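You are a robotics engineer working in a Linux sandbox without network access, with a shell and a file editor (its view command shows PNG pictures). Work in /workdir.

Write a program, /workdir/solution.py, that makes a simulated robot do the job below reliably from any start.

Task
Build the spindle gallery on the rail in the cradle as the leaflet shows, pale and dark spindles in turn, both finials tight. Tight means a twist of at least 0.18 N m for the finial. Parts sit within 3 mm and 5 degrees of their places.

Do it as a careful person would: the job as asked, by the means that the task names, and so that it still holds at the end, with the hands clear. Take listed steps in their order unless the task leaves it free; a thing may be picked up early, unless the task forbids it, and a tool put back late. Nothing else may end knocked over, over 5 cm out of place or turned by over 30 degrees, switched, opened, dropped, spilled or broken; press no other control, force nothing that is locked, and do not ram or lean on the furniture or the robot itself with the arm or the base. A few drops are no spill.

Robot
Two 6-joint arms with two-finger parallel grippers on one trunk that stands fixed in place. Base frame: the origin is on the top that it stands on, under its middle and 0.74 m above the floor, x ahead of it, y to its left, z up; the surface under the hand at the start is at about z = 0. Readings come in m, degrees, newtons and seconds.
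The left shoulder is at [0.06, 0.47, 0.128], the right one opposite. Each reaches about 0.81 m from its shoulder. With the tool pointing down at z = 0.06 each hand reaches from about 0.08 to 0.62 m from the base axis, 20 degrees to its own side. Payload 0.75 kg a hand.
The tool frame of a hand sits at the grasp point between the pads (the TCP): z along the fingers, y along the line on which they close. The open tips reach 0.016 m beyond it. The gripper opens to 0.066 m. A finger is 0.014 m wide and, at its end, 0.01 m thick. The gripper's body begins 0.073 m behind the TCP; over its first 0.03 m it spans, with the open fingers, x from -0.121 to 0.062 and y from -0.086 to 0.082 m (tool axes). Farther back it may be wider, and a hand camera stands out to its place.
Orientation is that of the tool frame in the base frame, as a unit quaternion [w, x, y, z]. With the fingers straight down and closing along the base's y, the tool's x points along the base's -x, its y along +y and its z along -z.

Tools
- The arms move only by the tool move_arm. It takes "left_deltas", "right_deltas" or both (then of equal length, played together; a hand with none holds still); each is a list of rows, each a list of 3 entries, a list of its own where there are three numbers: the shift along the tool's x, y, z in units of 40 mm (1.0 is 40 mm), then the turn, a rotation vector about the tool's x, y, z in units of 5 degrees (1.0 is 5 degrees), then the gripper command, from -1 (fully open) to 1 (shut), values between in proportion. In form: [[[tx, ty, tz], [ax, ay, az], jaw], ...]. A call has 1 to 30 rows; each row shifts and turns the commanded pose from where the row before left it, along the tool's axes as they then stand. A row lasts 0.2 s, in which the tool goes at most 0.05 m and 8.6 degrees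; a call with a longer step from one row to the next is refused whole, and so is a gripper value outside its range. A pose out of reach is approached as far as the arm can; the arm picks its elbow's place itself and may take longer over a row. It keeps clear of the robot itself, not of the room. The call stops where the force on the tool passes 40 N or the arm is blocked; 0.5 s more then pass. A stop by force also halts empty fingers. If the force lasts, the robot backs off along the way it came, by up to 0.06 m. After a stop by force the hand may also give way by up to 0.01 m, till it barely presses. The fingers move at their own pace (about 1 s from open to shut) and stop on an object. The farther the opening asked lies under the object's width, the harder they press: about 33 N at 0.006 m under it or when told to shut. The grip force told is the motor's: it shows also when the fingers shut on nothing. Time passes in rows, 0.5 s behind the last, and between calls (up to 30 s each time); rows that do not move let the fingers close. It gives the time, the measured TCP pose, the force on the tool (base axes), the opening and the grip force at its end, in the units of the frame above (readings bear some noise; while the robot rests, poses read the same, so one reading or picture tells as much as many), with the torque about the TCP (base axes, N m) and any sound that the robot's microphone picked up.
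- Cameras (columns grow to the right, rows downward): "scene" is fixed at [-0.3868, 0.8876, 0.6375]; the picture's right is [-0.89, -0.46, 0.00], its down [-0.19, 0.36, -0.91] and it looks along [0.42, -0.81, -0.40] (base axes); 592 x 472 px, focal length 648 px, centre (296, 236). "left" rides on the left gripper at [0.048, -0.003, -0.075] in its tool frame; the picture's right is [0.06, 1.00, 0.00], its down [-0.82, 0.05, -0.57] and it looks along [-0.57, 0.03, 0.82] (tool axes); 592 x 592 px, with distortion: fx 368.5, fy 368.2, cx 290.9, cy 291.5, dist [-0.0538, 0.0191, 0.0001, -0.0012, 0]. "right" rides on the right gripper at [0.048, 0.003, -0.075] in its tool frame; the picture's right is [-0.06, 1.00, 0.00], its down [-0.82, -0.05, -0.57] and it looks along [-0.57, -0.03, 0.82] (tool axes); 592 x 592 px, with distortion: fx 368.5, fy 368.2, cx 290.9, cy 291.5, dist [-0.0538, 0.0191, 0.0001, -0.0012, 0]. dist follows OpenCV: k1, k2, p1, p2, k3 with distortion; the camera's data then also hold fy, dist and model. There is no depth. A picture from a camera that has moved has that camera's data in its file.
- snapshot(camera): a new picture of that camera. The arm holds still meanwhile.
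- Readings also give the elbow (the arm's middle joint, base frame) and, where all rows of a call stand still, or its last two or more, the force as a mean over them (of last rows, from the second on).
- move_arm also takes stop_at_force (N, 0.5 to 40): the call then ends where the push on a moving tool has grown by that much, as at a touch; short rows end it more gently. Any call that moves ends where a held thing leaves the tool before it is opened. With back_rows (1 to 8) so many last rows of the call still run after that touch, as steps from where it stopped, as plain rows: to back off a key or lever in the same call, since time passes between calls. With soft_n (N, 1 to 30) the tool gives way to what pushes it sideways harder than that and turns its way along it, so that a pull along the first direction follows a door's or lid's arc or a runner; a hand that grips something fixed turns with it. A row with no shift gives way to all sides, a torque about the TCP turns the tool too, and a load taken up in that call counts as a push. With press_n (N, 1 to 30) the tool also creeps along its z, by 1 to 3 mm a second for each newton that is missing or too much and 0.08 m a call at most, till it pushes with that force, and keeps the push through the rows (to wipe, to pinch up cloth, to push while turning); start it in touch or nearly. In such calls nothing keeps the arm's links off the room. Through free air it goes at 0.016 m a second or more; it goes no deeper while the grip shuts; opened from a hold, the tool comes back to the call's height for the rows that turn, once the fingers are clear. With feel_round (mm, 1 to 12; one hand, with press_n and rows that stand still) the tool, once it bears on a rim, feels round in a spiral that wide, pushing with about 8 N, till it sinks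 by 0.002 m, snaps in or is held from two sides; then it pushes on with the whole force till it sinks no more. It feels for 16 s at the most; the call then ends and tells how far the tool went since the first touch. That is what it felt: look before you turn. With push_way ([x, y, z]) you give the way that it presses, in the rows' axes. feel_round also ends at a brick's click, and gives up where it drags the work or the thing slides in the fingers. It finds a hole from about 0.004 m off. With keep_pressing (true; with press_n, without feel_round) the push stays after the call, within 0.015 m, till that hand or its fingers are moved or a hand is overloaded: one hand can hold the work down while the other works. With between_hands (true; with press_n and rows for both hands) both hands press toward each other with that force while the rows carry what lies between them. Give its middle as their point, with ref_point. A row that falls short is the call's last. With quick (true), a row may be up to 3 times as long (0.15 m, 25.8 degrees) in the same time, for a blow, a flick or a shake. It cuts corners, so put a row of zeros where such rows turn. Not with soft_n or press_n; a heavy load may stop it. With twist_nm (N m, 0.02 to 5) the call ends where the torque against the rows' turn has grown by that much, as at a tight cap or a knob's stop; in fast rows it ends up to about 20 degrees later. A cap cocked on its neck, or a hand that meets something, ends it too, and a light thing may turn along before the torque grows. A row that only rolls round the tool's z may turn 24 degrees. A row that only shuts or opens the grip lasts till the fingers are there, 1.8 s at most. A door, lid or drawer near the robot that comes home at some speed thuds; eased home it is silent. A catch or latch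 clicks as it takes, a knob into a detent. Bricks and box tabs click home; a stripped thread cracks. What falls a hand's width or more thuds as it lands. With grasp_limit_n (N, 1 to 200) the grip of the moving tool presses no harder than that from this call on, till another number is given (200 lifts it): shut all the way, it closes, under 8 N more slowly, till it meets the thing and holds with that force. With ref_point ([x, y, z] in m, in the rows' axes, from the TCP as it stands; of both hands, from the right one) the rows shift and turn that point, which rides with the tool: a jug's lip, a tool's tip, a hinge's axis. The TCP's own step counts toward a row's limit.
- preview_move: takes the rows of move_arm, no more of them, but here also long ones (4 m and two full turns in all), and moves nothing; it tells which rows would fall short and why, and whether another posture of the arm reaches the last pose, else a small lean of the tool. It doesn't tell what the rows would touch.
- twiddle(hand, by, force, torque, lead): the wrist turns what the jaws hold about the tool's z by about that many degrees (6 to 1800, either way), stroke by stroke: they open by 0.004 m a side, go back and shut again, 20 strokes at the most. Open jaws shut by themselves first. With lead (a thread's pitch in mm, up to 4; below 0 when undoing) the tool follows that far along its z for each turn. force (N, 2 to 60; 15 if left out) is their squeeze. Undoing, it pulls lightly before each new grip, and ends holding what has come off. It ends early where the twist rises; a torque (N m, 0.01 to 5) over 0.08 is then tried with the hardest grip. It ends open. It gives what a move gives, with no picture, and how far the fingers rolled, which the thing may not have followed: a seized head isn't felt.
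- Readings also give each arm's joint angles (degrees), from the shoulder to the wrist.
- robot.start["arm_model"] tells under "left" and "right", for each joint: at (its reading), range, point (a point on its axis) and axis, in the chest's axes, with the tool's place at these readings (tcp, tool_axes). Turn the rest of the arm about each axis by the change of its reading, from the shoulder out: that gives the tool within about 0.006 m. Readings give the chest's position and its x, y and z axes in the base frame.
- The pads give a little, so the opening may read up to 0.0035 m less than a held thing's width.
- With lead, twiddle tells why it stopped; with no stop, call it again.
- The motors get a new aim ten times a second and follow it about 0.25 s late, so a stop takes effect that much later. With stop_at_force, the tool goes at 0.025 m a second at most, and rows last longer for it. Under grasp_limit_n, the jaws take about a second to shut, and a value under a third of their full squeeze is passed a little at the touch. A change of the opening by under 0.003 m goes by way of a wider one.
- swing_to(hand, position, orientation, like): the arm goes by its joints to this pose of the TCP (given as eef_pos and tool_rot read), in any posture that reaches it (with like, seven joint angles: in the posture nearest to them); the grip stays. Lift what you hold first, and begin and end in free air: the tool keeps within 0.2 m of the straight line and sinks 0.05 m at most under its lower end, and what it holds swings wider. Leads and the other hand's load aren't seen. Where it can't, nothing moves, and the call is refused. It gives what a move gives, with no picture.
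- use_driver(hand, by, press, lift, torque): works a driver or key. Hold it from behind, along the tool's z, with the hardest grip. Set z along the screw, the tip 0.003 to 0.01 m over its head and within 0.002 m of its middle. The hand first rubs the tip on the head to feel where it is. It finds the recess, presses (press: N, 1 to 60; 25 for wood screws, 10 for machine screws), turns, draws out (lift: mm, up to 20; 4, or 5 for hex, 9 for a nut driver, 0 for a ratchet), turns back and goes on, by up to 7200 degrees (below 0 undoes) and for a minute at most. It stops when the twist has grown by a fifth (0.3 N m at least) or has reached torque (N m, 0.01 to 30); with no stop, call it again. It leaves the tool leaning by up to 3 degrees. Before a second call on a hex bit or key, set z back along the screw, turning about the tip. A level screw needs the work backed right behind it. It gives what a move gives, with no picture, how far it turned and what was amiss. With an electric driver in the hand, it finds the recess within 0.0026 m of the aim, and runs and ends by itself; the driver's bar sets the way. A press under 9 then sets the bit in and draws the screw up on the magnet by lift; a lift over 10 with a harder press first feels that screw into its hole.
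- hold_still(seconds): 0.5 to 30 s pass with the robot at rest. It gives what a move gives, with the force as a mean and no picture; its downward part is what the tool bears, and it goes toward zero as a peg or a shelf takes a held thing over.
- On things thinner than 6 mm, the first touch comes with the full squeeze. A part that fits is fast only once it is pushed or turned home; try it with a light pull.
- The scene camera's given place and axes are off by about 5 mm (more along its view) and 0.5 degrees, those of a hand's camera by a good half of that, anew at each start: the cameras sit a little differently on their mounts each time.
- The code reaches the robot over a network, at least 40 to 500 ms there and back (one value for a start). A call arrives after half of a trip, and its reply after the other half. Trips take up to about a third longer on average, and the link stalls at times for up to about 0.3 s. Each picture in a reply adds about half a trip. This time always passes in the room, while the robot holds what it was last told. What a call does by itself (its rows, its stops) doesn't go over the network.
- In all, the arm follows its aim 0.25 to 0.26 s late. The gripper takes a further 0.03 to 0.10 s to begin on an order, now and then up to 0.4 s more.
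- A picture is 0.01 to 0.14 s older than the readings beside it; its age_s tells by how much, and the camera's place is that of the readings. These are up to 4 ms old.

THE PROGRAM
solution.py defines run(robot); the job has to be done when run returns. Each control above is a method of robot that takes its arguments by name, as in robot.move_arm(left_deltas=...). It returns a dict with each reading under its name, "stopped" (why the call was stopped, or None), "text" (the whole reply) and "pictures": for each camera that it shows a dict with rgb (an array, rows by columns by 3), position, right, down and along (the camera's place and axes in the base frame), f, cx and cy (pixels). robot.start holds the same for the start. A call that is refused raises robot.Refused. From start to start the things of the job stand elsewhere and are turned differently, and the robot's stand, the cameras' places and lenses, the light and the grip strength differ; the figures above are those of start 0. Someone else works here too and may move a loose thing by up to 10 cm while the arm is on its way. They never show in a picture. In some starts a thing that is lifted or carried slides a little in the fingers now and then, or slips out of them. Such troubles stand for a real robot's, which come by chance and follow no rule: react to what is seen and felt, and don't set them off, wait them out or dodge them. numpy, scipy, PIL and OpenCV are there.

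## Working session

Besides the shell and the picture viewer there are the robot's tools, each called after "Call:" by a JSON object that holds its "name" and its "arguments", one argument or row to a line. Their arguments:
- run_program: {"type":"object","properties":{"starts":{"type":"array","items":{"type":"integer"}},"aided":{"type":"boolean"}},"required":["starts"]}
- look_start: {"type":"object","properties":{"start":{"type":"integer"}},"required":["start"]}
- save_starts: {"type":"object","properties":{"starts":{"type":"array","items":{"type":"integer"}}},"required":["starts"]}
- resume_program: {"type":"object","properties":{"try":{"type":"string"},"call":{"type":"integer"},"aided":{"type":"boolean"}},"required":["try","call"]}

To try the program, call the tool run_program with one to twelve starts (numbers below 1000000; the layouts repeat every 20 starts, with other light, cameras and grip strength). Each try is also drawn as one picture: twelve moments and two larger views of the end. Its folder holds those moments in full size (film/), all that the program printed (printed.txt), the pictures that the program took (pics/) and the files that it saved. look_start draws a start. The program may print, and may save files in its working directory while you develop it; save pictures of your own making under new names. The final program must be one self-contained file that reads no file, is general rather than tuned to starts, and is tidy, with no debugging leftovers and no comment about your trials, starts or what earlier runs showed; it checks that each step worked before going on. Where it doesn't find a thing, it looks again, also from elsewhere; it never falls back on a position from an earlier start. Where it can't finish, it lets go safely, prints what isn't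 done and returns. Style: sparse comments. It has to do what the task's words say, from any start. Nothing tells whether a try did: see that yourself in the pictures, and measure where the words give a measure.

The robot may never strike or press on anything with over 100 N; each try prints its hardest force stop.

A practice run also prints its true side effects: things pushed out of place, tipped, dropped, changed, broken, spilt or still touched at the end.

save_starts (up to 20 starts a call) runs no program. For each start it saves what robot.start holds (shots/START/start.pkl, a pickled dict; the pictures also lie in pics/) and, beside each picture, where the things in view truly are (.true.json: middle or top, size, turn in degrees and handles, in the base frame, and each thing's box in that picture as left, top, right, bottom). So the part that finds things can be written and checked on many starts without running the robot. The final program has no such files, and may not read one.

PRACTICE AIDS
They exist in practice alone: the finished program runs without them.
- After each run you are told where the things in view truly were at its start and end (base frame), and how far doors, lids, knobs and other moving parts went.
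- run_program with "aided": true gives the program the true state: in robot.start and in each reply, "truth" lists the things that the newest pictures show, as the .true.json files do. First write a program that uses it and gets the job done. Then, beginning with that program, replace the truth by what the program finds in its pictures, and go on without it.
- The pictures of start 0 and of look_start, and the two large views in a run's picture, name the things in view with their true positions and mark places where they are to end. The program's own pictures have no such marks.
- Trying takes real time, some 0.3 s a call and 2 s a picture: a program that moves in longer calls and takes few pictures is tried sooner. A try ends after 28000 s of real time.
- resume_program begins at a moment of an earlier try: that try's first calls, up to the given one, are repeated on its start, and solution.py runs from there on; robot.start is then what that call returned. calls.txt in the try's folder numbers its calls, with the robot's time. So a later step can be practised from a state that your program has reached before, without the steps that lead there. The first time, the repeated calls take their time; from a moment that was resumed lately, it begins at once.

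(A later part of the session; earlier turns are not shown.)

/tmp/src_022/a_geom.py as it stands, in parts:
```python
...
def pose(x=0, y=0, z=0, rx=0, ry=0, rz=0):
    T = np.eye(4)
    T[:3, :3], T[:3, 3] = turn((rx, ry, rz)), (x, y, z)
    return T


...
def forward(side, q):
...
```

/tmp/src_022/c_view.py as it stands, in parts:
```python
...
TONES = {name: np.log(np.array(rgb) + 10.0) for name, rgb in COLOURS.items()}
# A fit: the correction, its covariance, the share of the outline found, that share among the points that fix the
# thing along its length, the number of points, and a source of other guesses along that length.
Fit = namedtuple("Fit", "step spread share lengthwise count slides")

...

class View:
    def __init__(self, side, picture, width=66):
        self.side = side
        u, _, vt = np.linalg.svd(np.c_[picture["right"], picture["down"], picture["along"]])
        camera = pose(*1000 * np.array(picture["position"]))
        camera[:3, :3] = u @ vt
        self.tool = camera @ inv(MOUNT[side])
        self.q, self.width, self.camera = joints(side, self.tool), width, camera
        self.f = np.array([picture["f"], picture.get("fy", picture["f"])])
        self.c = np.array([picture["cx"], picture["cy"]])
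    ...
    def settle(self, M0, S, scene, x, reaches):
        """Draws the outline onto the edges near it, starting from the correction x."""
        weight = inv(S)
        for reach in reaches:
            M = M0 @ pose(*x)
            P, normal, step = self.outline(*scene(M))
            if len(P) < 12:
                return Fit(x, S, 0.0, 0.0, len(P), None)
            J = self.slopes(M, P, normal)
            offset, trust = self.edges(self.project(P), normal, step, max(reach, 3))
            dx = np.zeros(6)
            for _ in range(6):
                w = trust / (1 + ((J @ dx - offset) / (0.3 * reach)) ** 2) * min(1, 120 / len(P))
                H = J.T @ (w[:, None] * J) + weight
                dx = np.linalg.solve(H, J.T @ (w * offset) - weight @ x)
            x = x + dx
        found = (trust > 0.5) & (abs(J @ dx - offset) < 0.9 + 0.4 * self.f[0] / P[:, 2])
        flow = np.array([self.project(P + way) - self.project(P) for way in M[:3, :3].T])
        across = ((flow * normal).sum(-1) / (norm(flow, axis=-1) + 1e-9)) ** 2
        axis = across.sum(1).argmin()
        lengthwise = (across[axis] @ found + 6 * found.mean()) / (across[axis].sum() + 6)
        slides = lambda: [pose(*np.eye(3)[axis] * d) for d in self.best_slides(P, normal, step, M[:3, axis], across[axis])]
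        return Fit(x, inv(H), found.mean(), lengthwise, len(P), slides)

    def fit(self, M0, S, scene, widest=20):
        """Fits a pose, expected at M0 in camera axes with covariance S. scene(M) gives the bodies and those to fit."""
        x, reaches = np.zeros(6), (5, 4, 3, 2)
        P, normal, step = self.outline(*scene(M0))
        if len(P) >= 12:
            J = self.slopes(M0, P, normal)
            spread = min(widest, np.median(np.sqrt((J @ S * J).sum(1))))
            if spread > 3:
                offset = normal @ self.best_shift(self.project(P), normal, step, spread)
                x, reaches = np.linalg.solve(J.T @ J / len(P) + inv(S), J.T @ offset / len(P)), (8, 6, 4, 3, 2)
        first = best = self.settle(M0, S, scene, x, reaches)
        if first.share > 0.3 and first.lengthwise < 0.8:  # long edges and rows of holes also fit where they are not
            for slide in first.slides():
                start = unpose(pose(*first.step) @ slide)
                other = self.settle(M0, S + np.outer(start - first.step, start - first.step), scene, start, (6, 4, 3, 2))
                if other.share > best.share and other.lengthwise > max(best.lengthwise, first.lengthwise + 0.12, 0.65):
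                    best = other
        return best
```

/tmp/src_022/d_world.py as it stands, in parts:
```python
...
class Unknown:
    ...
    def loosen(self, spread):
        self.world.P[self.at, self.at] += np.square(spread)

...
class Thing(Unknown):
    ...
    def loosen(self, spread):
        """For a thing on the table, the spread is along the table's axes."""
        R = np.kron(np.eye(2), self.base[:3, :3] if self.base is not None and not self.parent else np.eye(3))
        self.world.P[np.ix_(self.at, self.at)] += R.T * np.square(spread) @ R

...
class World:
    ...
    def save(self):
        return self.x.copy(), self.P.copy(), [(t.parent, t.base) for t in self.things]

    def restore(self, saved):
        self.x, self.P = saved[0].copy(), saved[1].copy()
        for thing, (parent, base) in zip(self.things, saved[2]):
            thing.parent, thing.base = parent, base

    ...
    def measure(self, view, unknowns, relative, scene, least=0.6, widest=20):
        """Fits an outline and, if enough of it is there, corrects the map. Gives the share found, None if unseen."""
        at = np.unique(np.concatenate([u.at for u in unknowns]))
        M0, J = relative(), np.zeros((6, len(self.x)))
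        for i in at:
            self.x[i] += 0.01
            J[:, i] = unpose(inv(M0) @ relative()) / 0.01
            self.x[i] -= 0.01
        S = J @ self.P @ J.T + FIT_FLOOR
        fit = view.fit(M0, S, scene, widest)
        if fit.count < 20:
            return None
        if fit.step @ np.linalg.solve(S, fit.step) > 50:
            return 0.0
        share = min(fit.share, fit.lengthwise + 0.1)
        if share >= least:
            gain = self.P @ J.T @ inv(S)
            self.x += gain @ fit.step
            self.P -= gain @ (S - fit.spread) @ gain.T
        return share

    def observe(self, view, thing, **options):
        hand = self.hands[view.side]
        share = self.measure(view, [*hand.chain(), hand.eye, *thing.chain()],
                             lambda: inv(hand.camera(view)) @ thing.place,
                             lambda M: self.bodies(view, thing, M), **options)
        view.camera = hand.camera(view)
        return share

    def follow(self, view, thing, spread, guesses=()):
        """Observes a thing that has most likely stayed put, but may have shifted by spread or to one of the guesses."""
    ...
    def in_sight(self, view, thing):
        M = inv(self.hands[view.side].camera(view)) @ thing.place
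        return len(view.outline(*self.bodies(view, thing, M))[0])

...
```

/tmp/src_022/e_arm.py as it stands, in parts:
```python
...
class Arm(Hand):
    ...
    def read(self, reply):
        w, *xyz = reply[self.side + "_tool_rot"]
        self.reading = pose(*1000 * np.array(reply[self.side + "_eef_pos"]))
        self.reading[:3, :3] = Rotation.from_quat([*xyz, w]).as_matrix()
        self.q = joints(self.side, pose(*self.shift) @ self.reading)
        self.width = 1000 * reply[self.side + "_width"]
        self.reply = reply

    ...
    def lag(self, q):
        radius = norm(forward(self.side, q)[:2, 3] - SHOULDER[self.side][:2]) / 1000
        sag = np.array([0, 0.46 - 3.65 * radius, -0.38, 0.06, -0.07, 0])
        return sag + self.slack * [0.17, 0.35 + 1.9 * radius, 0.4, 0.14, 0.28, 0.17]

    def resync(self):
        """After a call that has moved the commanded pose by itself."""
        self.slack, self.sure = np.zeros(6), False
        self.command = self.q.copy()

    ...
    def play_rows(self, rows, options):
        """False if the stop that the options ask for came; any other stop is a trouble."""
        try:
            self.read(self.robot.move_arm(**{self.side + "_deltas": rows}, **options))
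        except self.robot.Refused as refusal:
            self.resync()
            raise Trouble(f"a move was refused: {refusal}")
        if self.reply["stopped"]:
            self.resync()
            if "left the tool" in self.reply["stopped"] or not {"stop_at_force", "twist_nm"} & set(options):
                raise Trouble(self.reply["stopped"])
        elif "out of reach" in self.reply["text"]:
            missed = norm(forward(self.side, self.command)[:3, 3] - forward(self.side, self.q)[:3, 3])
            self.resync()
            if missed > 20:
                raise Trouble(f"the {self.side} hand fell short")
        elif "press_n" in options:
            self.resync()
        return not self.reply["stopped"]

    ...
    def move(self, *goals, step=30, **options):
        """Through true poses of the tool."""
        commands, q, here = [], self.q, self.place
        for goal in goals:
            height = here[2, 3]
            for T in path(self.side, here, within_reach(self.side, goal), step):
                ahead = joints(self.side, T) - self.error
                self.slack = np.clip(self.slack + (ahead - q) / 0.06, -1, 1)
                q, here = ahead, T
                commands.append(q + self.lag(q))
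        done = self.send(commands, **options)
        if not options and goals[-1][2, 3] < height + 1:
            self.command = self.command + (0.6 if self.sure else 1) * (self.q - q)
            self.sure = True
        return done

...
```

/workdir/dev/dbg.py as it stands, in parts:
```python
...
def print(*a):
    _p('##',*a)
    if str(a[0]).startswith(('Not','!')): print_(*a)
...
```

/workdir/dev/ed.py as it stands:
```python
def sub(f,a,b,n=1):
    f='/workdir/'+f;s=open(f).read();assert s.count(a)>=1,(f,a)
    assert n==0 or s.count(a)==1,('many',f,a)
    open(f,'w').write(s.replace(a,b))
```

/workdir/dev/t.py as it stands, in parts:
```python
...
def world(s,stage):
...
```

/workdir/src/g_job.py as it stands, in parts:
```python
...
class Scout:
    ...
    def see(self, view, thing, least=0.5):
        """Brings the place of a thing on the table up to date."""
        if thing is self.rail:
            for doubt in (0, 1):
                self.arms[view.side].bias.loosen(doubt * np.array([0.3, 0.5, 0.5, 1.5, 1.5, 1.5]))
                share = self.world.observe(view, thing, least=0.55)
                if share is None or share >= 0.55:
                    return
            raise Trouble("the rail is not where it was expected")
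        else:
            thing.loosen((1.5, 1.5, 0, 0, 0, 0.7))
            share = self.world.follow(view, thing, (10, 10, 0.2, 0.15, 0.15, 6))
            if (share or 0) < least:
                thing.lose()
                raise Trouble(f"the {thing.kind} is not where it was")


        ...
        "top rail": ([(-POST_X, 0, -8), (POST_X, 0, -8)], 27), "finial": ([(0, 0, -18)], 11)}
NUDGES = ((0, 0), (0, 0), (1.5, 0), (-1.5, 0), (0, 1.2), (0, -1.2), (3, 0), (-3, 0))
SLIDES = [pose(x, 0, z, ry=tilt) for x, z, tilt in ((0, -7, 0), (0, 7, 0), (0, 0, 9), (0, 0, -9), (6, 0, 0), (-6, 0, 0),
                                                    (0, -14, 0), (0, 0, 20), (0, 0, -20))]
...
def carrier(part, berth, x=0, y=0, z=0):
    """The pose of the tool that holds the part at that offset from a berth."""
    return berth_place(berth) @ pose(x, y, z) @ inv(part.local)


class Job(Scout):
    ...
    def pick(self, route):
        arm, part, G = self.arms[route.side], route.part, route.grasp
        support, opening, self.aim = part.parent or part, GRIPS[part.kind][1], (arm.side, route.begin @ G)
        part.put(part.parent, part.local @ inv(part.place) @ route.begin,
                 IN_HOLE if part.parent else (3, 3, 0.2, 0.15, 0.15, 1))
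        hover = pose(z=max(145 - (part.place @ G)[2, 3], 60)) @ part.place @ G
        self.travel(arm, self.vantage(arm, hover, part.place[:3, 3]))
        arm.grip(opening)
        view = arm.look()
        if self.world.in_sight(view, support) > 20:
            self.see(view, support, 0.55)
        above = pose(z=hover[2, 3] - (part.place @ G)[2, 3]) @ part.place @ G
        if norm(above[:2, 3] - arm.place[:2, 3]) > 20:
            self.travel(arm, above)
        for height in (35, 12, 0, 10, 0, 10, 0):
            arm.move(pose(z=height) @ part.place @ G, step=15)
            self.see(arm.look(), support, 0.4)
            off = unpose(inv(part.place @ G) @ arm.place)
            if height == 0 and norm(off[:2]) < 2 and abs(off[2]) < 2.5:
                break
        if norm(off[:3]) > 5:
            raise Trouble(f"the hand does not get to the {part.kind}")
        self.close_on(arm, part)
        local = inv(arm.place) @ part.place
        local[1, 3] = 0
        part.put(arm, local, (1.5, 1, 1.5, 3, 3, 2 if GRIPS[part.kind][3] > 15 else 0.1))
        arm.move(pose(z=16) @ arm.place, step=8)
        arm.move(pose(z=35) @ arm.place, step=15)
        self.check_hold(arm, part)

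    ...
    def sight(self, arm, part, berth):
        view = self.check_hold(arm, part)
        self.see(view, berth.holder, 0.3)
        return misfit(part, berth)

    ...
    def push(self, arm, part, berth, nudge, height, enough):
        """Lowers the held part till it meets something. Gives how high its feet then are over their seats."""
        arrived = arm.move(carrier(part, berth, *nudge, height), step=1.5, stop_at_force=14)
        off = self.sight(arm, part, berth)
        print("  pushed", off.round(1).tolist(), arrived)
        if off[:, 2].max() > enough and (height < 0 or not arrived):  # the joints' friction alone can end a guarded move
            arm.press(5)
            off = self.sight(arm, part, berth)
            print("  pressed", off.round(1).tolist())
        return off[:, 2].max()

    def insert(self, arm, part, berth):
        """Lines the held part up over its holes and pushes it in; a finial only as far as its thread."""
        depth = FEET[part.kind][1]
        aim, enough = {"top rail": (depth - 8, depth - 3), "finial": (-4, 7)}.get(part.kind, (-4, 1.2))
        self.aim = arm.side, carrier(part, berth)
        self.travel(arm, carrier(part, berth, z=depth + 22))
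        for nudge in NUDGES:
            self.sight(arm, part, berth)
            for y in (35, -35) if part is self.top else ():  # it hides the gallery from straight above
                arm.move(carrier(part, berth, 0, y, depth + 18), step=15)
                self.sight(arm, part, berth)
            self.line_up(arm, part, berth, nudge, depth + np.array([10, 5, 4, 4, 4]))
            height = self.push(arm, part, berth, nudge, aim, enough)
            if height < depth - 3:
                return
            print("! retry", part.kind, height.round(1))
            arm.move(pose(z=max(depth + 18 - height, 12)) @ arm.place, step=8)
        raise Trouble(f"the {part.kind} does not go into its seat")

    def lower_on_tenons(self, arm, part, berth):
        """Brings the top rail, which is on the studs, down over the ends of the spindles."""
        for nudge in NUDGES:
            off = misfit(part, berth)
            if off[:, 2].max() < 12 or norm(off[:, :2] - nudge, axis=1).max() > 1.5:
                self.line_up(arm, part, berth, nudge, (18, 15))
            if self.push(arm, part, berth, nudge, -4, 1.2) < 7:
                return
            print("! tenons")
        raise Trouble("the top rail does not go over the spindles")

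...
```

```bash
cd /workdir; cat > /tmp/p1.py <<'EOF'
exec(open('/workdir/dev/ed.py').read())
sub('src/c_view.py','''# A fit: the correction, its covariance, the share of the outline found, that share among the points that fix the
# thing along its length, the number of points, and a source of other guesses along that length.
Fit = namedtuple("Fit", "step spread share lengthwise count slides")''','''# A fit: the correction and its covariance, the number of outline points and the share of them found, the same two
# for the points that fix the thing along its length, and a source of other guesses along that length.
Fit = namedtuple("Fit", "step spread count share witnesses lengthwise slides")''')
sub('src/c_view.py','return Fit(x, S, 0.0, 0.0, len(P), None)','return Fit(x, S, len(P), 0.0, 0, 0.0, None)')
sub('src/c_view.py','''        lengthwise = (across[axis] @ found + 6 * found.mean()) / (across[axis].sum() + 6)
''','''        witnesses = across[axis].sum() + 6
        lengthwise = (across[axis] @ found + 6 * found.mean()) / witnesses
''')
sub('src/c_view.py','return Fit(x, inv(H), found.mean(), lengthwise, len(P), slides)','return Fit(x, inv(H), len(P), found.mean(), witnesses, lengthwise, slides)')
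sub('src/c_view.py','''                if other.share > best.share and other.lengthwise > max(best.lengthwise, first.lengthwise + 0.12, 0.65):
                    best = other
''','''                needed = max(0.12, (surprise(other.step, S) - surprise(first.step, S)) / (6 * other.witnesses + 1))
                if other.share > best.share and other.lengthwise > max(best.lengthwise, first.lengthwise + needed, 0.65):
                    best = other
''')
sub('src/c_view.py','''class View:
''','''def surprise(step, S):
    return step @ np.linalg.solve(S, step)


class View:
''')
sub('src/d_world.py','if fit.step @ np.linalg.solve(S, fit.step) > 50:','if surprise(fit.step, S) > 50:')
sub('src/g_job.py','''                if share is None or share >= 0.55:
                    return
''','''                if share is None or share >= 0.55 or self.world.in_sight(view, thing) < 150:
                    return
''')
EOF
python /tmp/p1.py; cat > /tmp/t1.py <<'EOF'
exec(open('/workdir/dev/st.py').read())
_fit=View.fit
def fit(self,*a):
    r=_fit(self,*a);self.last=r;return r
View.fit=fit
for n in (113,114,115,116,117,123,125,135):
    W,v=restore('022_start120',n)
    top=W.things[4];rail=W.things[0]
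    W.follow(v,top,(2.5, 0.5, 3, 0.7, 4, 0.5),SLIDES)
    for doubt in (0,1):
        W.hands[v.side].bias.loosen(doubt*np.array([0.3, 0.5, 0.5, 1.5, 1.5, 1.5]))
        s=W.observe(v,rail,least=0.55);r=v.last
        print(n,doubt,s and round(s,2),r.count,round(r.witnesses,1),round(r.lengthwise,2),r.step)
        if s is None or s>=.55 or W.in_sight(v,rail)<150: break
EOF
python /tmp/t1.py; grep "fit 11[3-7] rail\|fit 135 rail" runs/022_start120/dbg.txt | cut -c1-200
```

```text
113 0 0.84 321 129.6 0.79 [-0.05  0.04  1.31  0.1  -0.05 -0.06]
114 0 0.85 331 134.7 0.83 [ 0.34 -0.43  0.39  0.11 -0.08  0.09]
115 0 0.88 55 7.0 0.78 [-0.34  0.67 -0.18  0.07  0.07  0.02]
116 0 0.91 119 9.0 0.83 [-0.56 -0.54  1.38 -0.1   0.25  0.08]
117 0 0.91 118 8.0 0.81 [ 0.25 -0.38  0.52 -0.08  0.07 -0.02]
123 0 0.18 284 108.6 0.08 [ 0.11 -0.13  0.17 -0.05  0.    0.06]
123 1 0.88 275 98.7 0.85 [-9.72 -0.21 -0.1   0.05  0.8  -0.14]
125 0 0.77 54 8.0 0.67 [-0.09  0.45 -0.06  0.03  0.03  0.1 ]
135 0 0.75 54 8.0 0.65 [-0.14  0.65 -0.11  0.05  0.04  0.11]
   fit 113 rail  0.84 [0.84 0.79] 321 step [-0.05  0.04  1.31  0.1  -0.05 -0.06] sd [0.18 0.15 0.39 0.1  0.12 0.09]
   fit 114 rail  0.85 [0.85 0.83] 330 step [ 0.34 -0.43  0.4   0.1  -0.08  0.1 ] sd [0.17 0.15 0.37 0.09 0.12 0.11]
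   fit 115 rail  0.0 [0.91 0.94] 58 step [10.72  0.64 -0.07  0.06  0.03 -0.01] sd [1.89 0.19 0.93 0.14 0.22 0.12]
   fit 115 rail  0.86 [0.86 0.8 ] 72 step [ 7.89  0.95 -1.21  0.16 -1.11  0.01] sd [1.26 0.19 1.07 0.38 0.25 0.12]
   fit 116 rail  0.91 [0.91 0.83] 119 step [-0.56 -0.54  1.38 -0.1   0.25  0.08] sd [0.9  0.09 0.26 0.38 0.19 0.07]
   fit 117 rail  0.91 [0.91 0.81] 118 step [ 0.25 -0.38  0.52 -0.08  0.07 -0.02] sd [0.92 0.09 0.23 0.37 0.19 0.06]
   fit 135 rail  0.0 [0.89 0.92] 55 step [9.87 0.63 0.03 0.04 0.   0.1 ] sd [1.96 0.2  0.95 0.15 0.22 0.13]
   fit 135 rail  0.91 [0.91 0.93] 54 step [ 5.19  0.37  1.68  0.02 -0.91  0.03] sd [3.14 0.68 3.6  0.41 0.41 0.17]
```

```bash
cd /workdir; cat dev/tr.py; python dev/tr.py 022 2>&1 | cut -c1-260 | head -60
```

```text
import sys,re,glob,ast
for r in sys.argv[1:]:
  for d in sorted(glob.glob(f'runs/{r}_*')):
    t=open(d+'/dbg.txt').read()
    if '## top rail' not in t: continue
    t=t[t.index('## top rail'):];t=t.split('## finial')[0];head=t.split('\n')[0][12:].split('[')[0]
    L=[(m[1],ast.literal_eval(m[2])) for m in re.finditer(r'##   (hover|pushed|pressed) (\[\[.*\]\])',t)]
    L=[l for l in L if len(l[1])==2];out=[]
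    for a,b in zip(L,L[1:]):
        if b[0]=='pushed': out.append('h(%.1f %.1f %.1f)'%(a[1][0][0],a[1][0][1],a[1][1][1]))
        if b[0]!='hover': out.append(b[0][1]+'(%.1f %.1f %.1f z%.0f,%.0f)'%(b[1][0][0],b[1][0][1],b[1][1][1],b[1][0][2],b[1][1][2]))
    print(d[5:8],d.split('start')[1],head,' '.join(out))
022 112 right 0.7 lean 0  h(-0.2 -0.2 0.2) u(-0.5 -0.3 0.2 z26,15) h(0.3 0.4 0.5) u(0.6 0.3 -0.1 z19,20) h(0.6 0.3 -0.1) u(1.6 0.2 -0.4 z-1,-1)
022 114 left 1.5 lean 0  h(1.1 0.8 1.7) u(0.5 0.9 0.9 z20,22) h(0.5 0.9 0.9) u(-0.2 0.0 -0.6 z0,-0)
022 116 right 0.9 lean 0  h(0.5 -0.5 -0.5) u(-0.1 0.3 -0.5 z18,18) h(-0.1 0.3 -0.5) u(1.5 -0.2 0.3 z-1,-1)
022 120 right 3.5 lean 5  h(-2.9 0.1 -0.7) u(1.1 -0.6 -1.9 z27,24) r(1.9 -1.2 -2.4 z28,24) h(0.8 -0.4 -0.9) u(0.8 -0.1 0.4 z27,23) r(1.2 -0.8 1.2 z27,24) h(2.2 0.4 -0.0) u(0.2 -0.0 -0.1 z28,23) r(0.1 -2.2 -2.5 z28,9) h(0.4 -0.7 -0.6) u(-11.7 -1.1 -0.9 z28,25) 
022 121 right 3.9 lean 5  h(-0.0 -0.1 -0.4) u(0.9 0.3 1.0 z19,18) h(0.9 0.3 1.0) u(2.2 -0.5 0.1 z0,-2)
022 123 right 8.7 lean 5  h(0.5 0.0 -0.4) u(0.6 1.3 2.3 z18,18) h(-0.1 -1.0 -0.7) u(1.4 -0.2 0.3 z-1,-1)
022 124 right 0.7 lean 0  h(0.1 0.2 -0.4) u(-0.4 0.1 -1.0 z17,16) h(-0.4 0.1 -1.0) u(1.8 -0.1 -2.0 z1,10) r(1.2 0.0 -2.1 z-1,-0)
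022 125 right 1.0 lean 0  h(-0.2 -0.3 -0.4) u(-0.6 0.1 0.3 z18,18) h(-0.6 0.1 0.3) u(0.9 0.1 0.7 z-1,-1)
022 127 left 1.9 lean 0  h(0.1 0.6 -0.5) u(1.3 0.5 0.7 z19,19) h(1.3 0.5 0.7) u(0.9 0.1 0.3 z-0,-0)
022 128 right 3.3 lean 5  h(-0.1 0.2 0.5) u(-0.1 0.3 0.8 z16,15) h(-0.1 0.3 0.8) u(1.6 0.7 0.3 z-1,-1)
022 129 left 0.6 lean 0  h(0.7 -0.2 -0.4) u(-1.3 1.2 1.1 z17,17) h(0.6 0.3 -0.2) u(-0.9 -0.9 -0.7 z-1,-0)
022 130 left 9.0 lean 30  h(-0.5 0.5 1.5) u(-1.2 -2.0 -1.7 z29,25) r(0.4 -1.5 -3.4 z25,25) h(0.3 0.4 0.1) u(0.6 -1.5 -1.7 z13,11) h(1.5 0.8 0.6) u(2.4 -0.8 0.1 z-2,-2)
```

```bash
cd /workdir; ls runs | cut -c1-3 | uniq -c | tr '\n' ' '; echo; cat > dev/tr2.py <<'EOF'
import sys,re,glob,ast,numpy as np
rows=[];seat=[]
for d in sorted(glob.glob('runs/0*_*')):
    if int(d[5:8])<int(sys.argv[1]): continue
    try: t=open(d+'/dbg.txt').read()
    except: continue
    if '## top rail' not in t: continue
    t=t[t.index('## top rail'):];t=t.split('## finial')[0]
    L=[(m[1],ast.literal_eval(m[2])) for m in re.finditer(r'##   (hover|pushed|pressed) (\[\[.*\]\])',t)]
    L=[l for l in L if len(l[1])==2]
    for i,(a,b) in enumerate(zip(L,L[1:])):
        if b[0]=='pushed' and a[0]=='hover' and min(a[1][0][2],a[1][1][2])>27:
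            ok=max(b[1][0][2],b[1][1][2])<24
            rows.append((int(d[5:8]),int(d.split('start')[1]),a[1][0][0],a[1][0][1],a[1][1][1],b[1][0][0],b[1][0][1],b[1][1][1],ok));break
    if L and max(L[-1][1][0][2],L[-1][1][1][2])<3: seat.append(L[-1][1][0][0])
R=np.array(rows,float);np.set_printoptions(suppress=True,linewidth=200)
print(len(R),R[:,-1].mean());print(R[R[:,-1]==0])
print('ok x',np.sort(R[R[:,-1]==1][:,2]));print('ok pushed x',np.sort(R[R[:,-1]==1][:,5]));print(np.mean(seat),np.std(seat))
EOF
python dev/tr2.py 12
```

```text
      1 002       1 003       1 004       1 005       3 006      12 007       1 008       2 009       4 010       1 011       4 012       8 013       1 014       1 015      10 016      12 017      10 018       1 019       1 020       1 021      12 022       1 023 
34 0.8529411764705882
[[ 13.   41.    0.5  -0.1   0.6  -0.5   0.4   0.2   0. ]
 [ 16.   60.    0.9  -0.8  -1.1  -0.4  -0.7  -0.6   0. ]
 [ 22.  112.   -0.2  -0.2   0.2  -0.5  -0.3   0.2   0. ]
 [ 22.  120.   -2.9   0.1  -0.7   1.1  -0.6  -1.9   0. ]
 [ 22.  130.   -0.5   0.5   1.5  -1.2  -2.   -1.7   0. ]]
ok x [-1.4 -0.6 -0.6 -0.4 -0.3 -0.3 -0.3 -0.2 -0.2 -0.1 -0.  -0.  -0.  -0.   0.1  0.1  0.1  0.2  0.3  0.4  0.4  0.5  0.5  0.5  0.6  0.6  0.6  0.7  1.1]
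ok pushed x [-1.3 -0.7 -0.7 -0.6 -0.4 -0.3 -0.1 -0.1 -0.1  0.   0.1  0.2  0.3  0.4  0.4  0.4  0.4  0.5  0.5  0.6  0.8  0.9  0.9  1.   1.   1.2  1.3  1.3  3.3]
1.1176470588235294 0.9602299320950944
```

```bash
cd /workdir; grep -v "   fit" runs/022_start114/dbg.txt | awk '/## post/{f=1} f' | head -120 | cut -c1-190
```

```text
## post right 3.4 lean 15 [-128.    0.   62.]
   send l 18  -> [300.8 470.3 287.6] F [-4.5, -0.6, -4.4] w 65.9 
   send r 14  -> [ 181.3 -298.7  146.7] F [-0.2, -0.3, 3.1] w 65.9 
   send r 1  -> [ 180.  -298.2  145.4] F [0.6, -1.0, 2.2] w 42.0 
look 10 right t 75.2 at [ 180.3 -298.4  145.4] w 42.0
   send r 4  -> [ 174.9 -295.    99.2] F [-0.7, 0.0, 2.6] w 42.0 
look 11 right t 77.1 at [ 175.  -295.2   99.4] w 42.0
   send r 2  -> [ 176.7 -292.1   76.5] F [0.1, 0.5, 3.6] w 42.0 
look 12 right t 78.7 at [ 176.7 -292.3   76.2] w 42.0
   send r 1  -> [ 177.7 -291.    64.7] F [0.1, 0.6, 2.9] w 42.0 
look 13 right t 80.2 at [ 177.6 -291.1   64.6] w 42.0
   send r 1 {'grasp_limit_n': 200} -> [ 177.8 -291.1   64. ] F [-0.1, -0.9, 6.5] w 21.3 
   send r 3  -> [ 177.1 -291.9   78.6] F [0.5, 0.2, -4.4] w 21.3 
   send r 3  -> [ 175.  -293.7  112.3] F [1.5, 0.6, -4.8] w 21.2 
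look 14 right t 84.5 at [ 175.1 -293.5  113.5] w 21.2
   send r 22  -> [191.8  86.7 107.7] F [0.6, 1.9, 2.9] w 21.2 
look 15 right t 90.5 at [191.   86.6 107.3] w 21.2
   send r 2  -> [191.2  89.7  94.8] F [-2.1, -10.0, -1.2] w 21.2 
look 16 right t 93.5 at [191.3  89.6  95.2] w 21.2
##   hover [[-1.6, 0.7, 22.6]]
   send r 1  -> [192.3  92.1  94.3] F [-0.8, -1.9, 1.7] w 21.2 
look 17 right t 96.2 at [192.5  92.   94.3] w 21.2
## ! shifted 17 post held 0.85 [-0.4 -0.   0.1  0.1  3.1 -0. ]
##   hover [[-1.5, -0.6, 22.1]]
   send r 1  -> [193.6  89.6  92.7] F [2.1, 10.2, 0.2] w 21.2 
look 18 right t 98.8 at [194.   89.8  93. ] w 21.2
##   hover [[-1.6, -2.1, 20.8]]
   send r 1  -> [191.6  89.6  86.8] F [-2.6, -9.6, -2.1] w 21.2 
look 19 right t 100.3 at [191.2  89.3  86.5] w 21.2
##   hover [[-2.2, 1.1, 14.3]]
   send r 1  -> [191.1  90.6  88.6] F [-0.5, -6.5, -1.9] w 21.2 
look 20 right t 102.0 at [191.3  90.7  89. ] w 21.2
##   hover [[-0.9, 0.9, 16.5]]
   send r 17 {'stop_at_force': 14} -> [191.9  93.5  71. ] F [0.5, 1.0, 9.8] w 21.2 
look 21 right t 107.4 at [191.9  93.5  71.1] w 21.2
##   pushed [[1.4, -0.1, -1.2]] True
   send r 1  -> [191.9  92.2  65.9] F [-0.3, -0.3, 1.3] w 32.3 
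   send r 3  -> [193.   92.   97.1] F [0.2, -1.6, -4.4] w 32.3 
look 22 right t 110.3 at [192.9  92.   97.5] w 32.3
##   confirm post 0.7952755905511811 [ 0.4 -0.  -0.7 -0.  -0.   0. ]
## post right 5.2 lean 0 [128.   0.  62.]
   send r 16  -> [ 177.6 -355.6  145. ] F [2.8, 3.3, 0.7] w 32.3 
   send r 1  -> [ 177.5 -357.   144.8] F [3.9, 2.7, 0.4] w 42.2 
look 23 right t 118.5 at [ 178.7 -354.8  145.4] w 42.2
## ! shifted 23 post rack  0.93 [-6.2  2.8 -0.  -0.  -0.   0.8]
   send r 4  -> [ 173.4 -363.6   99.7] F [-1.1, 0.8, 4.3] w 42.2 
look 24 right t 121.0 at [ 173.6 -363.3   99.5] w 42.2
   send r 2  -> [ 173.8 -362.3   76.6] F [0.5, -1.2, 2.8] w 42.2 
look 25 right t 122.5 at [ 173.7 -362.3   76.5] w 42.2
   send r 1  -> [ 173.5 -362.5   72.8] F [0.1, -0.6, 3.6] w 42.2 
look 26 right t 123.8 at [ 173.6 -362.4   72.5] w 42.2
   send r 1  -> [ 173.4 -362.7   72.4] F [-0.9, -1.2, 3.0] w 42.2 
look 27 right t 125.2 at [ 173.4 -362.6   72.2] w 42.2
   send r 1  -> [ 173.4 -362.9   72.2] F [-0.9, -1.4, 2.9] w 42.2 
look 28 right t 126.4 at [ 173.4 -362.9   72.2] w 42.2
   send r 1  -> [ 178.5 -360.2   71.8] F [-2.3, -0.6, 1.1] w 42.2 
look 29 right t 127.7 at [ 178.4 -360.2   72. ] w 42.2
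   send r 1  -> [ 179.2 -359.8   72. ] F [-1.0, -1.8, 2.5] w 42.2 
look 30 right t 129.2 at [ 179.  -359.8   71.7] w 42.2
## ! Trouble: the hand does not get to the post
   send r 1  -> [ 178.9 -359.6   70.8] F [-1.6, -1.4, 0.2] w 52.0 
   send r 6  -> [ 178.2 -360.8  132.1] F [-0.2, 0.8, -4.6] w 52.0 
   send r 27  -> [ 162.5 -140.7  285.5] F [-1.9, -6.1, -4.8] w 52.0 
   send r 1  -> [ 162.  -139.9  285.7] F [-0.9, -3.2, -1.7] w 66.0 
look 31 right t 139.8 at [ 161.4 -138.9  285.2] w 66.0
## post right 10.1 lean 30 [128.   0.  62.]
   send r 18  -> [ 174.3 -355.2  141.6] F [0.0, 0.5, 2.6] w 66.0 
   send r 1  -> [ 174.5 -355.4  140.6] F [0.3, 1.1, 2.9] w 42.4 
look 32 right t 149.4 at [ 175.2 -356.3  140.7] w 42.4
   send r 4  -> [ 177.3 -359.3   96.6] F [-0.5, 1.0, 2.5] w 42.4 
look 33 right t 151.4 at [ 177.4 -360.    96.9] w 42.4
   send r 2  -> [ 178.4 -360.5   82.8] F [0.0, 1.4, 2.6] w 42.4 
look 34 right t 153.0 at [ 178.7 -360.6   82.7] w 42.4
## ! Trouble: the right hand fell short
   send r 1  -> [ 178.5 -361.9   82.2] F [0.8, 2.0, 2.5] w 51.8 
   send r 6  -> [ 178.7 -362.5  149.3] F [-0.7, 0.8, -3.8] w 51.8 
   send r 18  -> [ 164.  -141.8  296.7] F [-1.6, -6.4, -4.8] w 51.8 
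   send r 1  -> [ 164.3 -141.1  296.7] F [-1.3, -5.1, -3.7] w 65.9 
look 35 right t 163.6 at [ 164.7 -142.1  297.3] w 65.9
## post right 9.2 lean 10 [128.   0.  62.]
   send r 18  -> [ 179.3 -366.3  147.1] F [-0.5, -0.5, 3.4] w 65.9 
   send r 1  -> [ 179.2 -366.3  145.8] F [-0.3, 0.4, 2.5] w 41.8 
look 36 right t 174.0 at [ 180.  -366.8  145.7] w 41.8
   send r 4  -> [ 178.3 -366.   100.1] F [0.4, -0.4, 3.9] w 41.8 
look 37 right t 176.0 at [ 178.2 -366.2  100.1] w 41.8
   send r 2  -> [ 177.3 -366.4   86.5] F [0.2, 0.9, 2.6] w 41.8 
look 38 right t 177.7 at [ 177.4 -366.3   86.1] w 41.8
   send r 2  -> [ 180.1 -365.6   70.1] F [-0.7, 0.3, 3.8] w 41.8 
look 39 right t 179.1 at [ 180.4 -365.8   70.1] w 41.8
   send r 1  -> [ 179.6 -366.4   69.6] F [1.6, 3.1, -1.8] w 41.8 
look 40 right t 180.4 at [ 179.7 -366.1   69.8] w 41.8
   send r 1  -> [ 180.1 -365.3   69.1] F [1.3, 1.9, 1.6] w 41.8 
look 41 right t 181.7 at [ 180.2 -365.5   69.4] w 41.8
   send r 1  -> [ 177.3 -367.2   69.9] F [1.7, 0.6, -4.3] w 41.8 
look 42 right t 183.0 at [ 177.2 -367.5   70.5] w 41.8
   send r 1  -> [ 178.5 -366.3   70.2] F [-0.8, 0.1, 2.4] w 41.8 
look 43 right t 184.3 at [ 178.8 -365.8   70. ] w 41.8
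## ! Trouble: the hand does not get to the post
   send r 1  -> [ 179.  -365.8   69.9] F [-0.5, 0.1, 3.3] w 51.8 
   send r 6  -> [ 177.5 -366.4  132.6] F [0.8, -0.2, -4.0] w 51.8 
   send r 18  -> [ 165.2 -141.8  291.3] F [-2.0, -5.7, -5.0] w 51.8 
   send r 1  -> [ 165.3 -141.1  291.5] F [-1.2, -4.1, -2.6] w 66.0 
look 44 right t 194.3 at [ 164.6 -140.2  291.6] w 66.0
## post right 9.4 lean 10 [128.   0.  62.]
   send r 43  -> [ 183.1 -368.2  144.7] F [-0.3, -0.5, 2.8] w 66.0 
   send r 1  -> [ 182.9 -368.4  142.5] F [-0.4, -0.5, 2.7] w 42.1 
look 45 right t 208.8 at [ 182.9 -369.3  142.5] w 42.1
   send r 4  -> [ 178.5 -367.2   98.7] F [-0.3, 0.7, 4.2] w 42.1 
look 46 right t 210.7 at [ 177.9 -367.5   98.2] w 42.1
   send r 2  -> [ 177.9 -366.8   91.2] F [-0.2, -0.4, 3.6] w 42.1 
look 47 right t 212.2 at [ 177.9 -367.4   91. ] w 42.1
   send r 3  -> [ 178.  -364.5   69.9] F [0.1, -1.0, 3.6] w 42.1 
look 48 right t 213.8 at [ 178.1 -364.8   70.1] w 42.1
   send r 1  -> [ 178.9 -364.8   70.6] F [3.5, 2.1, -1.6] w 42.1 
look 49 right t 215.2 at [ 179.3 -365.    70.7] w 42.1
   send r 1  -> [ 180.2 -364.6   69.2] F [1.3, 1.9, 1.9] w 42.1 
look 50 right t 216.5 at [ 179.6 -364.7   69.1] w 42.1
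   send r 1  -> [ 176.5 -367.    69.8] F [2.0, 1.0, -4.8] w 42.1 
look 51 right t 217.9 at [ 176.6 -367.2   70.1] w 42.1
   send r 1  -> [ 177.9 -366.1   70.2] F [0.4, -0.3, 3.2] w 42.1 
```

```bash
cd /workdir; cat > /tmp/p2.py <<'EOF'
exec(open('/workdir/dev/ed.py').read())
sub('src/e_arm.py','''            missed = norm(forward(self.side, self.command)[:3, 3] - forward(self.side, self.q)[:3, 3])
            self.resync()
            if missed > 20:
''','''            wanted, self.command = self.command, self.q + self.lag(self.q)
            if norm(forward(self.side, wanted)[:3, 3] - forward(self.side, self.command)[:3, 3]) > 20:
''')
sub('src/e_arm.py','''        if not options and goals[-1][2, 3] < height + 1:
''','''        if self.command is commands[-1] and not options and goals[-1][2, 3] < height + 1:
''')
sub('src/g_job.py','''        if norm(off[:3]) > 5:
''','''        if norm(off[:2]) > 4.5 or not -(10 if part.kind == "post" else 5) < off[2] < 5:
''')
sub('src/g_job.py','''        """Lowers the held part till it meets something. Gives how high its feet then are over their seats."""''','''        """Lowers the held part till it meets something. Gives how far its feet then are from their seats."""''')
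sub('src/g_job.py','''        if off[:, 2].max() > enough and (height < 0 or not arrived):  # the joints' friction alone can end a guarded move
''','''        stalled = height < 0 or not arrived and np.ptp(off[:, 2]) < 3  # the joints' friction alone can end a guarded move
        if stalled and off[:, 2].max() > enough:
''')
sub('src/g_job.py','''        return off[:, 2].max()

''','''        return off

''')
sub('src/g_job.py','''        for nudge in NUDGES:
            self.sight(arm, part, berth)
''','''        for nudge in NUDGES + (TOP_LEAD if part is self.top else 0):
            self.sight(arm, part, berth)
''')
sub('src/g_job.py','''            height = self.push(arm, part, berth, nudge, aim, enough)
            if height < depth - 3:
                return
            print("! retry", part.kind, height.round(1))
            arm.move(pose(z=max(depth + 18 - height, 12)) @ arm.place, step=8)
''','''            off = self.push(arm, part, berth, nudge, aim, enough)
            if off[:, 2].max() < depth - 3:
                return
            print("! retry", part.kind, off.round(1).tolist())
            arm.move(carrier(part, berth, *off[:, :2].mean(0), max(depth + 18, off[:, 2].max() + 12)), step=8)
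''')
sub('src/g_job.py','''        for nudge in NUDGES:
            off = misfit''','''        for nudge in NUDGES + TOP_LEAD:
            off = misfit''')
sub('src/g_job.py','''            if self.push(arm, part, berth, nudge, -4, 1.2) < 7:''','''            if self.push(arm, part, berth, nudge, -4, 1.2)[:, 2].max() < 7:''')
sub('src/g_job.py','''NUDGES = ((0, 0), (0, 0), (1.5, 0), (-1.5, 0), (0, 1.2), (0, -1.2), (3, 0), (-3, 0))
''','''NUDGES = np.array([(0, 0), (0, 0), (1.5, 0), (-1.5, 0), (0, 1.2), (0, -1.2), (3, 0), (-3, 0)])
TOP_LEAD = np.array([0.7, 0])
''')
EOF
python /tmp/p2.py; sh b.sh; grep -n "finial is not where" -B14 runs/022_start125/dbg.txt | cut -c1-200; grep -n "finial is not where" -B10 -A8 runs/022_start128/dbg.txt | cut -c1-200
```

```text
1636 solution.py
950-look 174 left t 690.1 at [334.5  48.5 184.6] w 47.5
951-   fit 174 rail  0.85 [0.85 0.81] 231 step [-0.07  0.29 -0.73  0.07 -0.03 -0.08] sd [0.37 0.28 0.66 0.07 0.16 0.14]
952-   fit 174 finial  0.97 [0.97 0.95] 65 step [-0.11  0.1  -0.56 -0.05 -0.1  -0.  ] sd [0.15 0.08 0.49 0.25 0.31 0.21]
953-##   confirm finial 0.9692307692307692 [-1.5  0.2 -6.9 -0.1 -0.   0. ]
954-## finial right 0.0 lean 0 [-128.    0.  117.]
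955-   send l 27  -> [297.5 471.6 292.7] F [4.9, 0.5, 2.9] w 47.5 
956-   send r 17  -> [ 152.7 -246.9  145.8] F [-0.5, -0.2, 2.1] w 42.6 
957-   send r 1  -> [ 152.  -247.2  145. ] F [0.4, -0.4, 2.9] w 48.4 
958-look 175 right t 703.7 at [ 152.4 -247.1  144.4] w 48.4
959-   fit 175 finial  1.0 [1. 1.] 61 step [ 0.81  0.01 -1.11  0.04  0.3  -0.1 ] sd [0.26 0.11 0.92 0.39 0.43 1.28]
960-   send r 7  -> [ 152.9 -245.6   64.6] F [-0.5, 0.4, 3.1] w 48.4 
961-look 176 right t 706.3 at [ 153.2 -245.9   64. ] w 48.4
962-   fit 176 finial  0.0 [0. 0.] 69 step [ 5.42 -0.56  1.39 -0.03 -0.59 -0.01] sd [0.77 0.39 1.18 0.36 0.48 1.47]
963-   fit 176 finial  0.0 [0. 0.] 69 step [ 6.32 -0.41  0.19 -0.   -0.09 -0.13] sd [0.95 0.39 1.42 0.37 0.58 5.6 ]
964:## ! Trouble: the finial is not where it was
868-## finial right 0.1 lean 0 [128.   0. 117.]
869-   send l 27  -> [298.2 471.1 290.6] F [2.7, -0.2, 1.8] w 48.3 
870-   send r 21  -> [  64.3 -141.2  141.7] F [0.1, 0.4, 2.6] w 42.3 
871-   send r 1  -> [  64.2 -141.1  140.5] F [0.3, 0.8, 3.9] w 48.3 
872-look 167 right t 709.9 at [  64.  -141.5  138.9] w 48.3
873-   fit 167 finial  1.0 [1. 1.] 59 step [ 1.17 -1.74 -2.19 -0.12  0.35 -0.14] sd [0.25 0.11 0.93 0.38 0.41 1.28]
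874-   send r 7  -> [  68.2 -138.2   63.1] F [-0.2, 0.6, 2.9] w 48.3 
875-look 168 right t 712.4 at [  68.4 -138.1   62.3] w 48.3
876-   fit 168 finial  0.0 [0. 0.] 73 step [ 9.03  1.63  2.56  0.26 -0.98 -0.02] sd [0.82 1.06 1.29 0.36 0.45 1.47]
877-   fit 168 finial  0.0 [0. 0.] 71 step [10.89 -9.82  0.33 -0.01 -0.13 -0.32] sd [0.96 0.6  1.49 0.37 0.54 5.64]
878:## ! Trouble: the finial is not where it was
879-   send r 1  -> [  68.4 -138.6   61.8] F [0.2, -0.8, 1.4] w 58.4 
880-   send r 6  -> [  68.6 -137.5  133.3] F [0.5, 0.2, -3.6] w 58.4 
881-   send r 14  -> [ 258.2 -150.9  300.6] F [-4.5, -4.9, -4.9] w 58.4 
882-   send r 1  -> [ 258.4 -150.7  300.6] F [-4.2, -4.8, -5.2] w 66.4 
883-look 169 right t 721.4 at [ 258.8 -150.6  300.2] w 66.4
884-   fit 169 rail  0.7 [0.82 0.6 ] 628 step [-1.84 -0.61  2.94 -0.13  0.4   0.07] sd [0.37 0.18 0.95 0.13 0.15 0.07]
885-   send r 8  -> [  77.7 -247.7  302.5] F [1.5, 3.2, 3.8] w 66.4 
886-look 170 right t 725.5 at [  77.6 -247.9  303.4] w 66.4
```

```bash
cd /workdir; cat dev/mont.py; python - <<'EOF'
from PIL import Image
ims=[Image.open(f).resize((500,500)) for f in ('runs/022_start125/v175.jpg','runs/022_start125/v176.jpg','runs/022_start128/v167.jpg','runs/022_start128/v168.jpg')]
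M=Image.new('RGB',(1000,1000))
for i,m in enumerate(ims): M.paste(m,(i%2*500,i//2*500))
M.save('/tmp/m.png')
EOF
grep "locate finial" runs/022_start125/dbg.txt runs/022_start128/dbg.txt
```

```text
import sys
from PIL import Image
def mont(files,out,cols=3,rot=False,scale=1):
    ims=[Image.open(f).convert('RGB') if isinstance(f,str) else Image.fromarray(f) for f in files]
    if rot: ims=[i.rotate(180) for i in ims]
    if scale!=1: ims=[i.resize((int(i.width*scale),int(i.height*scale)),Image.LANCZOS) for i in ims]
    w=max(i.width for i in ims);h=max(i.height for i in ims)
    cols=min(cols,len(ims))
    W=Image.new('RGB',(w*cols,h*((len(ims)+cols-1)//cols)))
    for k,i in enumerate(ims): W.paste(i,(w*(k%cols),h*(k//cols)))
    W.save(out)
if __name__=='__main__':
    mont(sys.argv[3:],sys.argv[1],int(sys.argv[2]),True)
runs/022_start125/dbg.txt:locate finial True [ 165.4 -102.2   18. ] -12.9
runs/022_start125/dbg.txt:locate finial True [ 155.7 -250.4   18. ] -3.9
runs/022_start125/dbg.txt:locate finial True [  71.1 -228.1   18. ] -9.2
runs/022_start128/dbg.txt:locate finial True [ 522.9 -227.9   18. ] 15.0
runs/022_start128/dbg.txt:locate finial True [  66.3 -139.9   18. ] -0.1
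runs/022_start128/dbg.txt:locate finial True [  17.8 -204.5   18. ] 4.7
```

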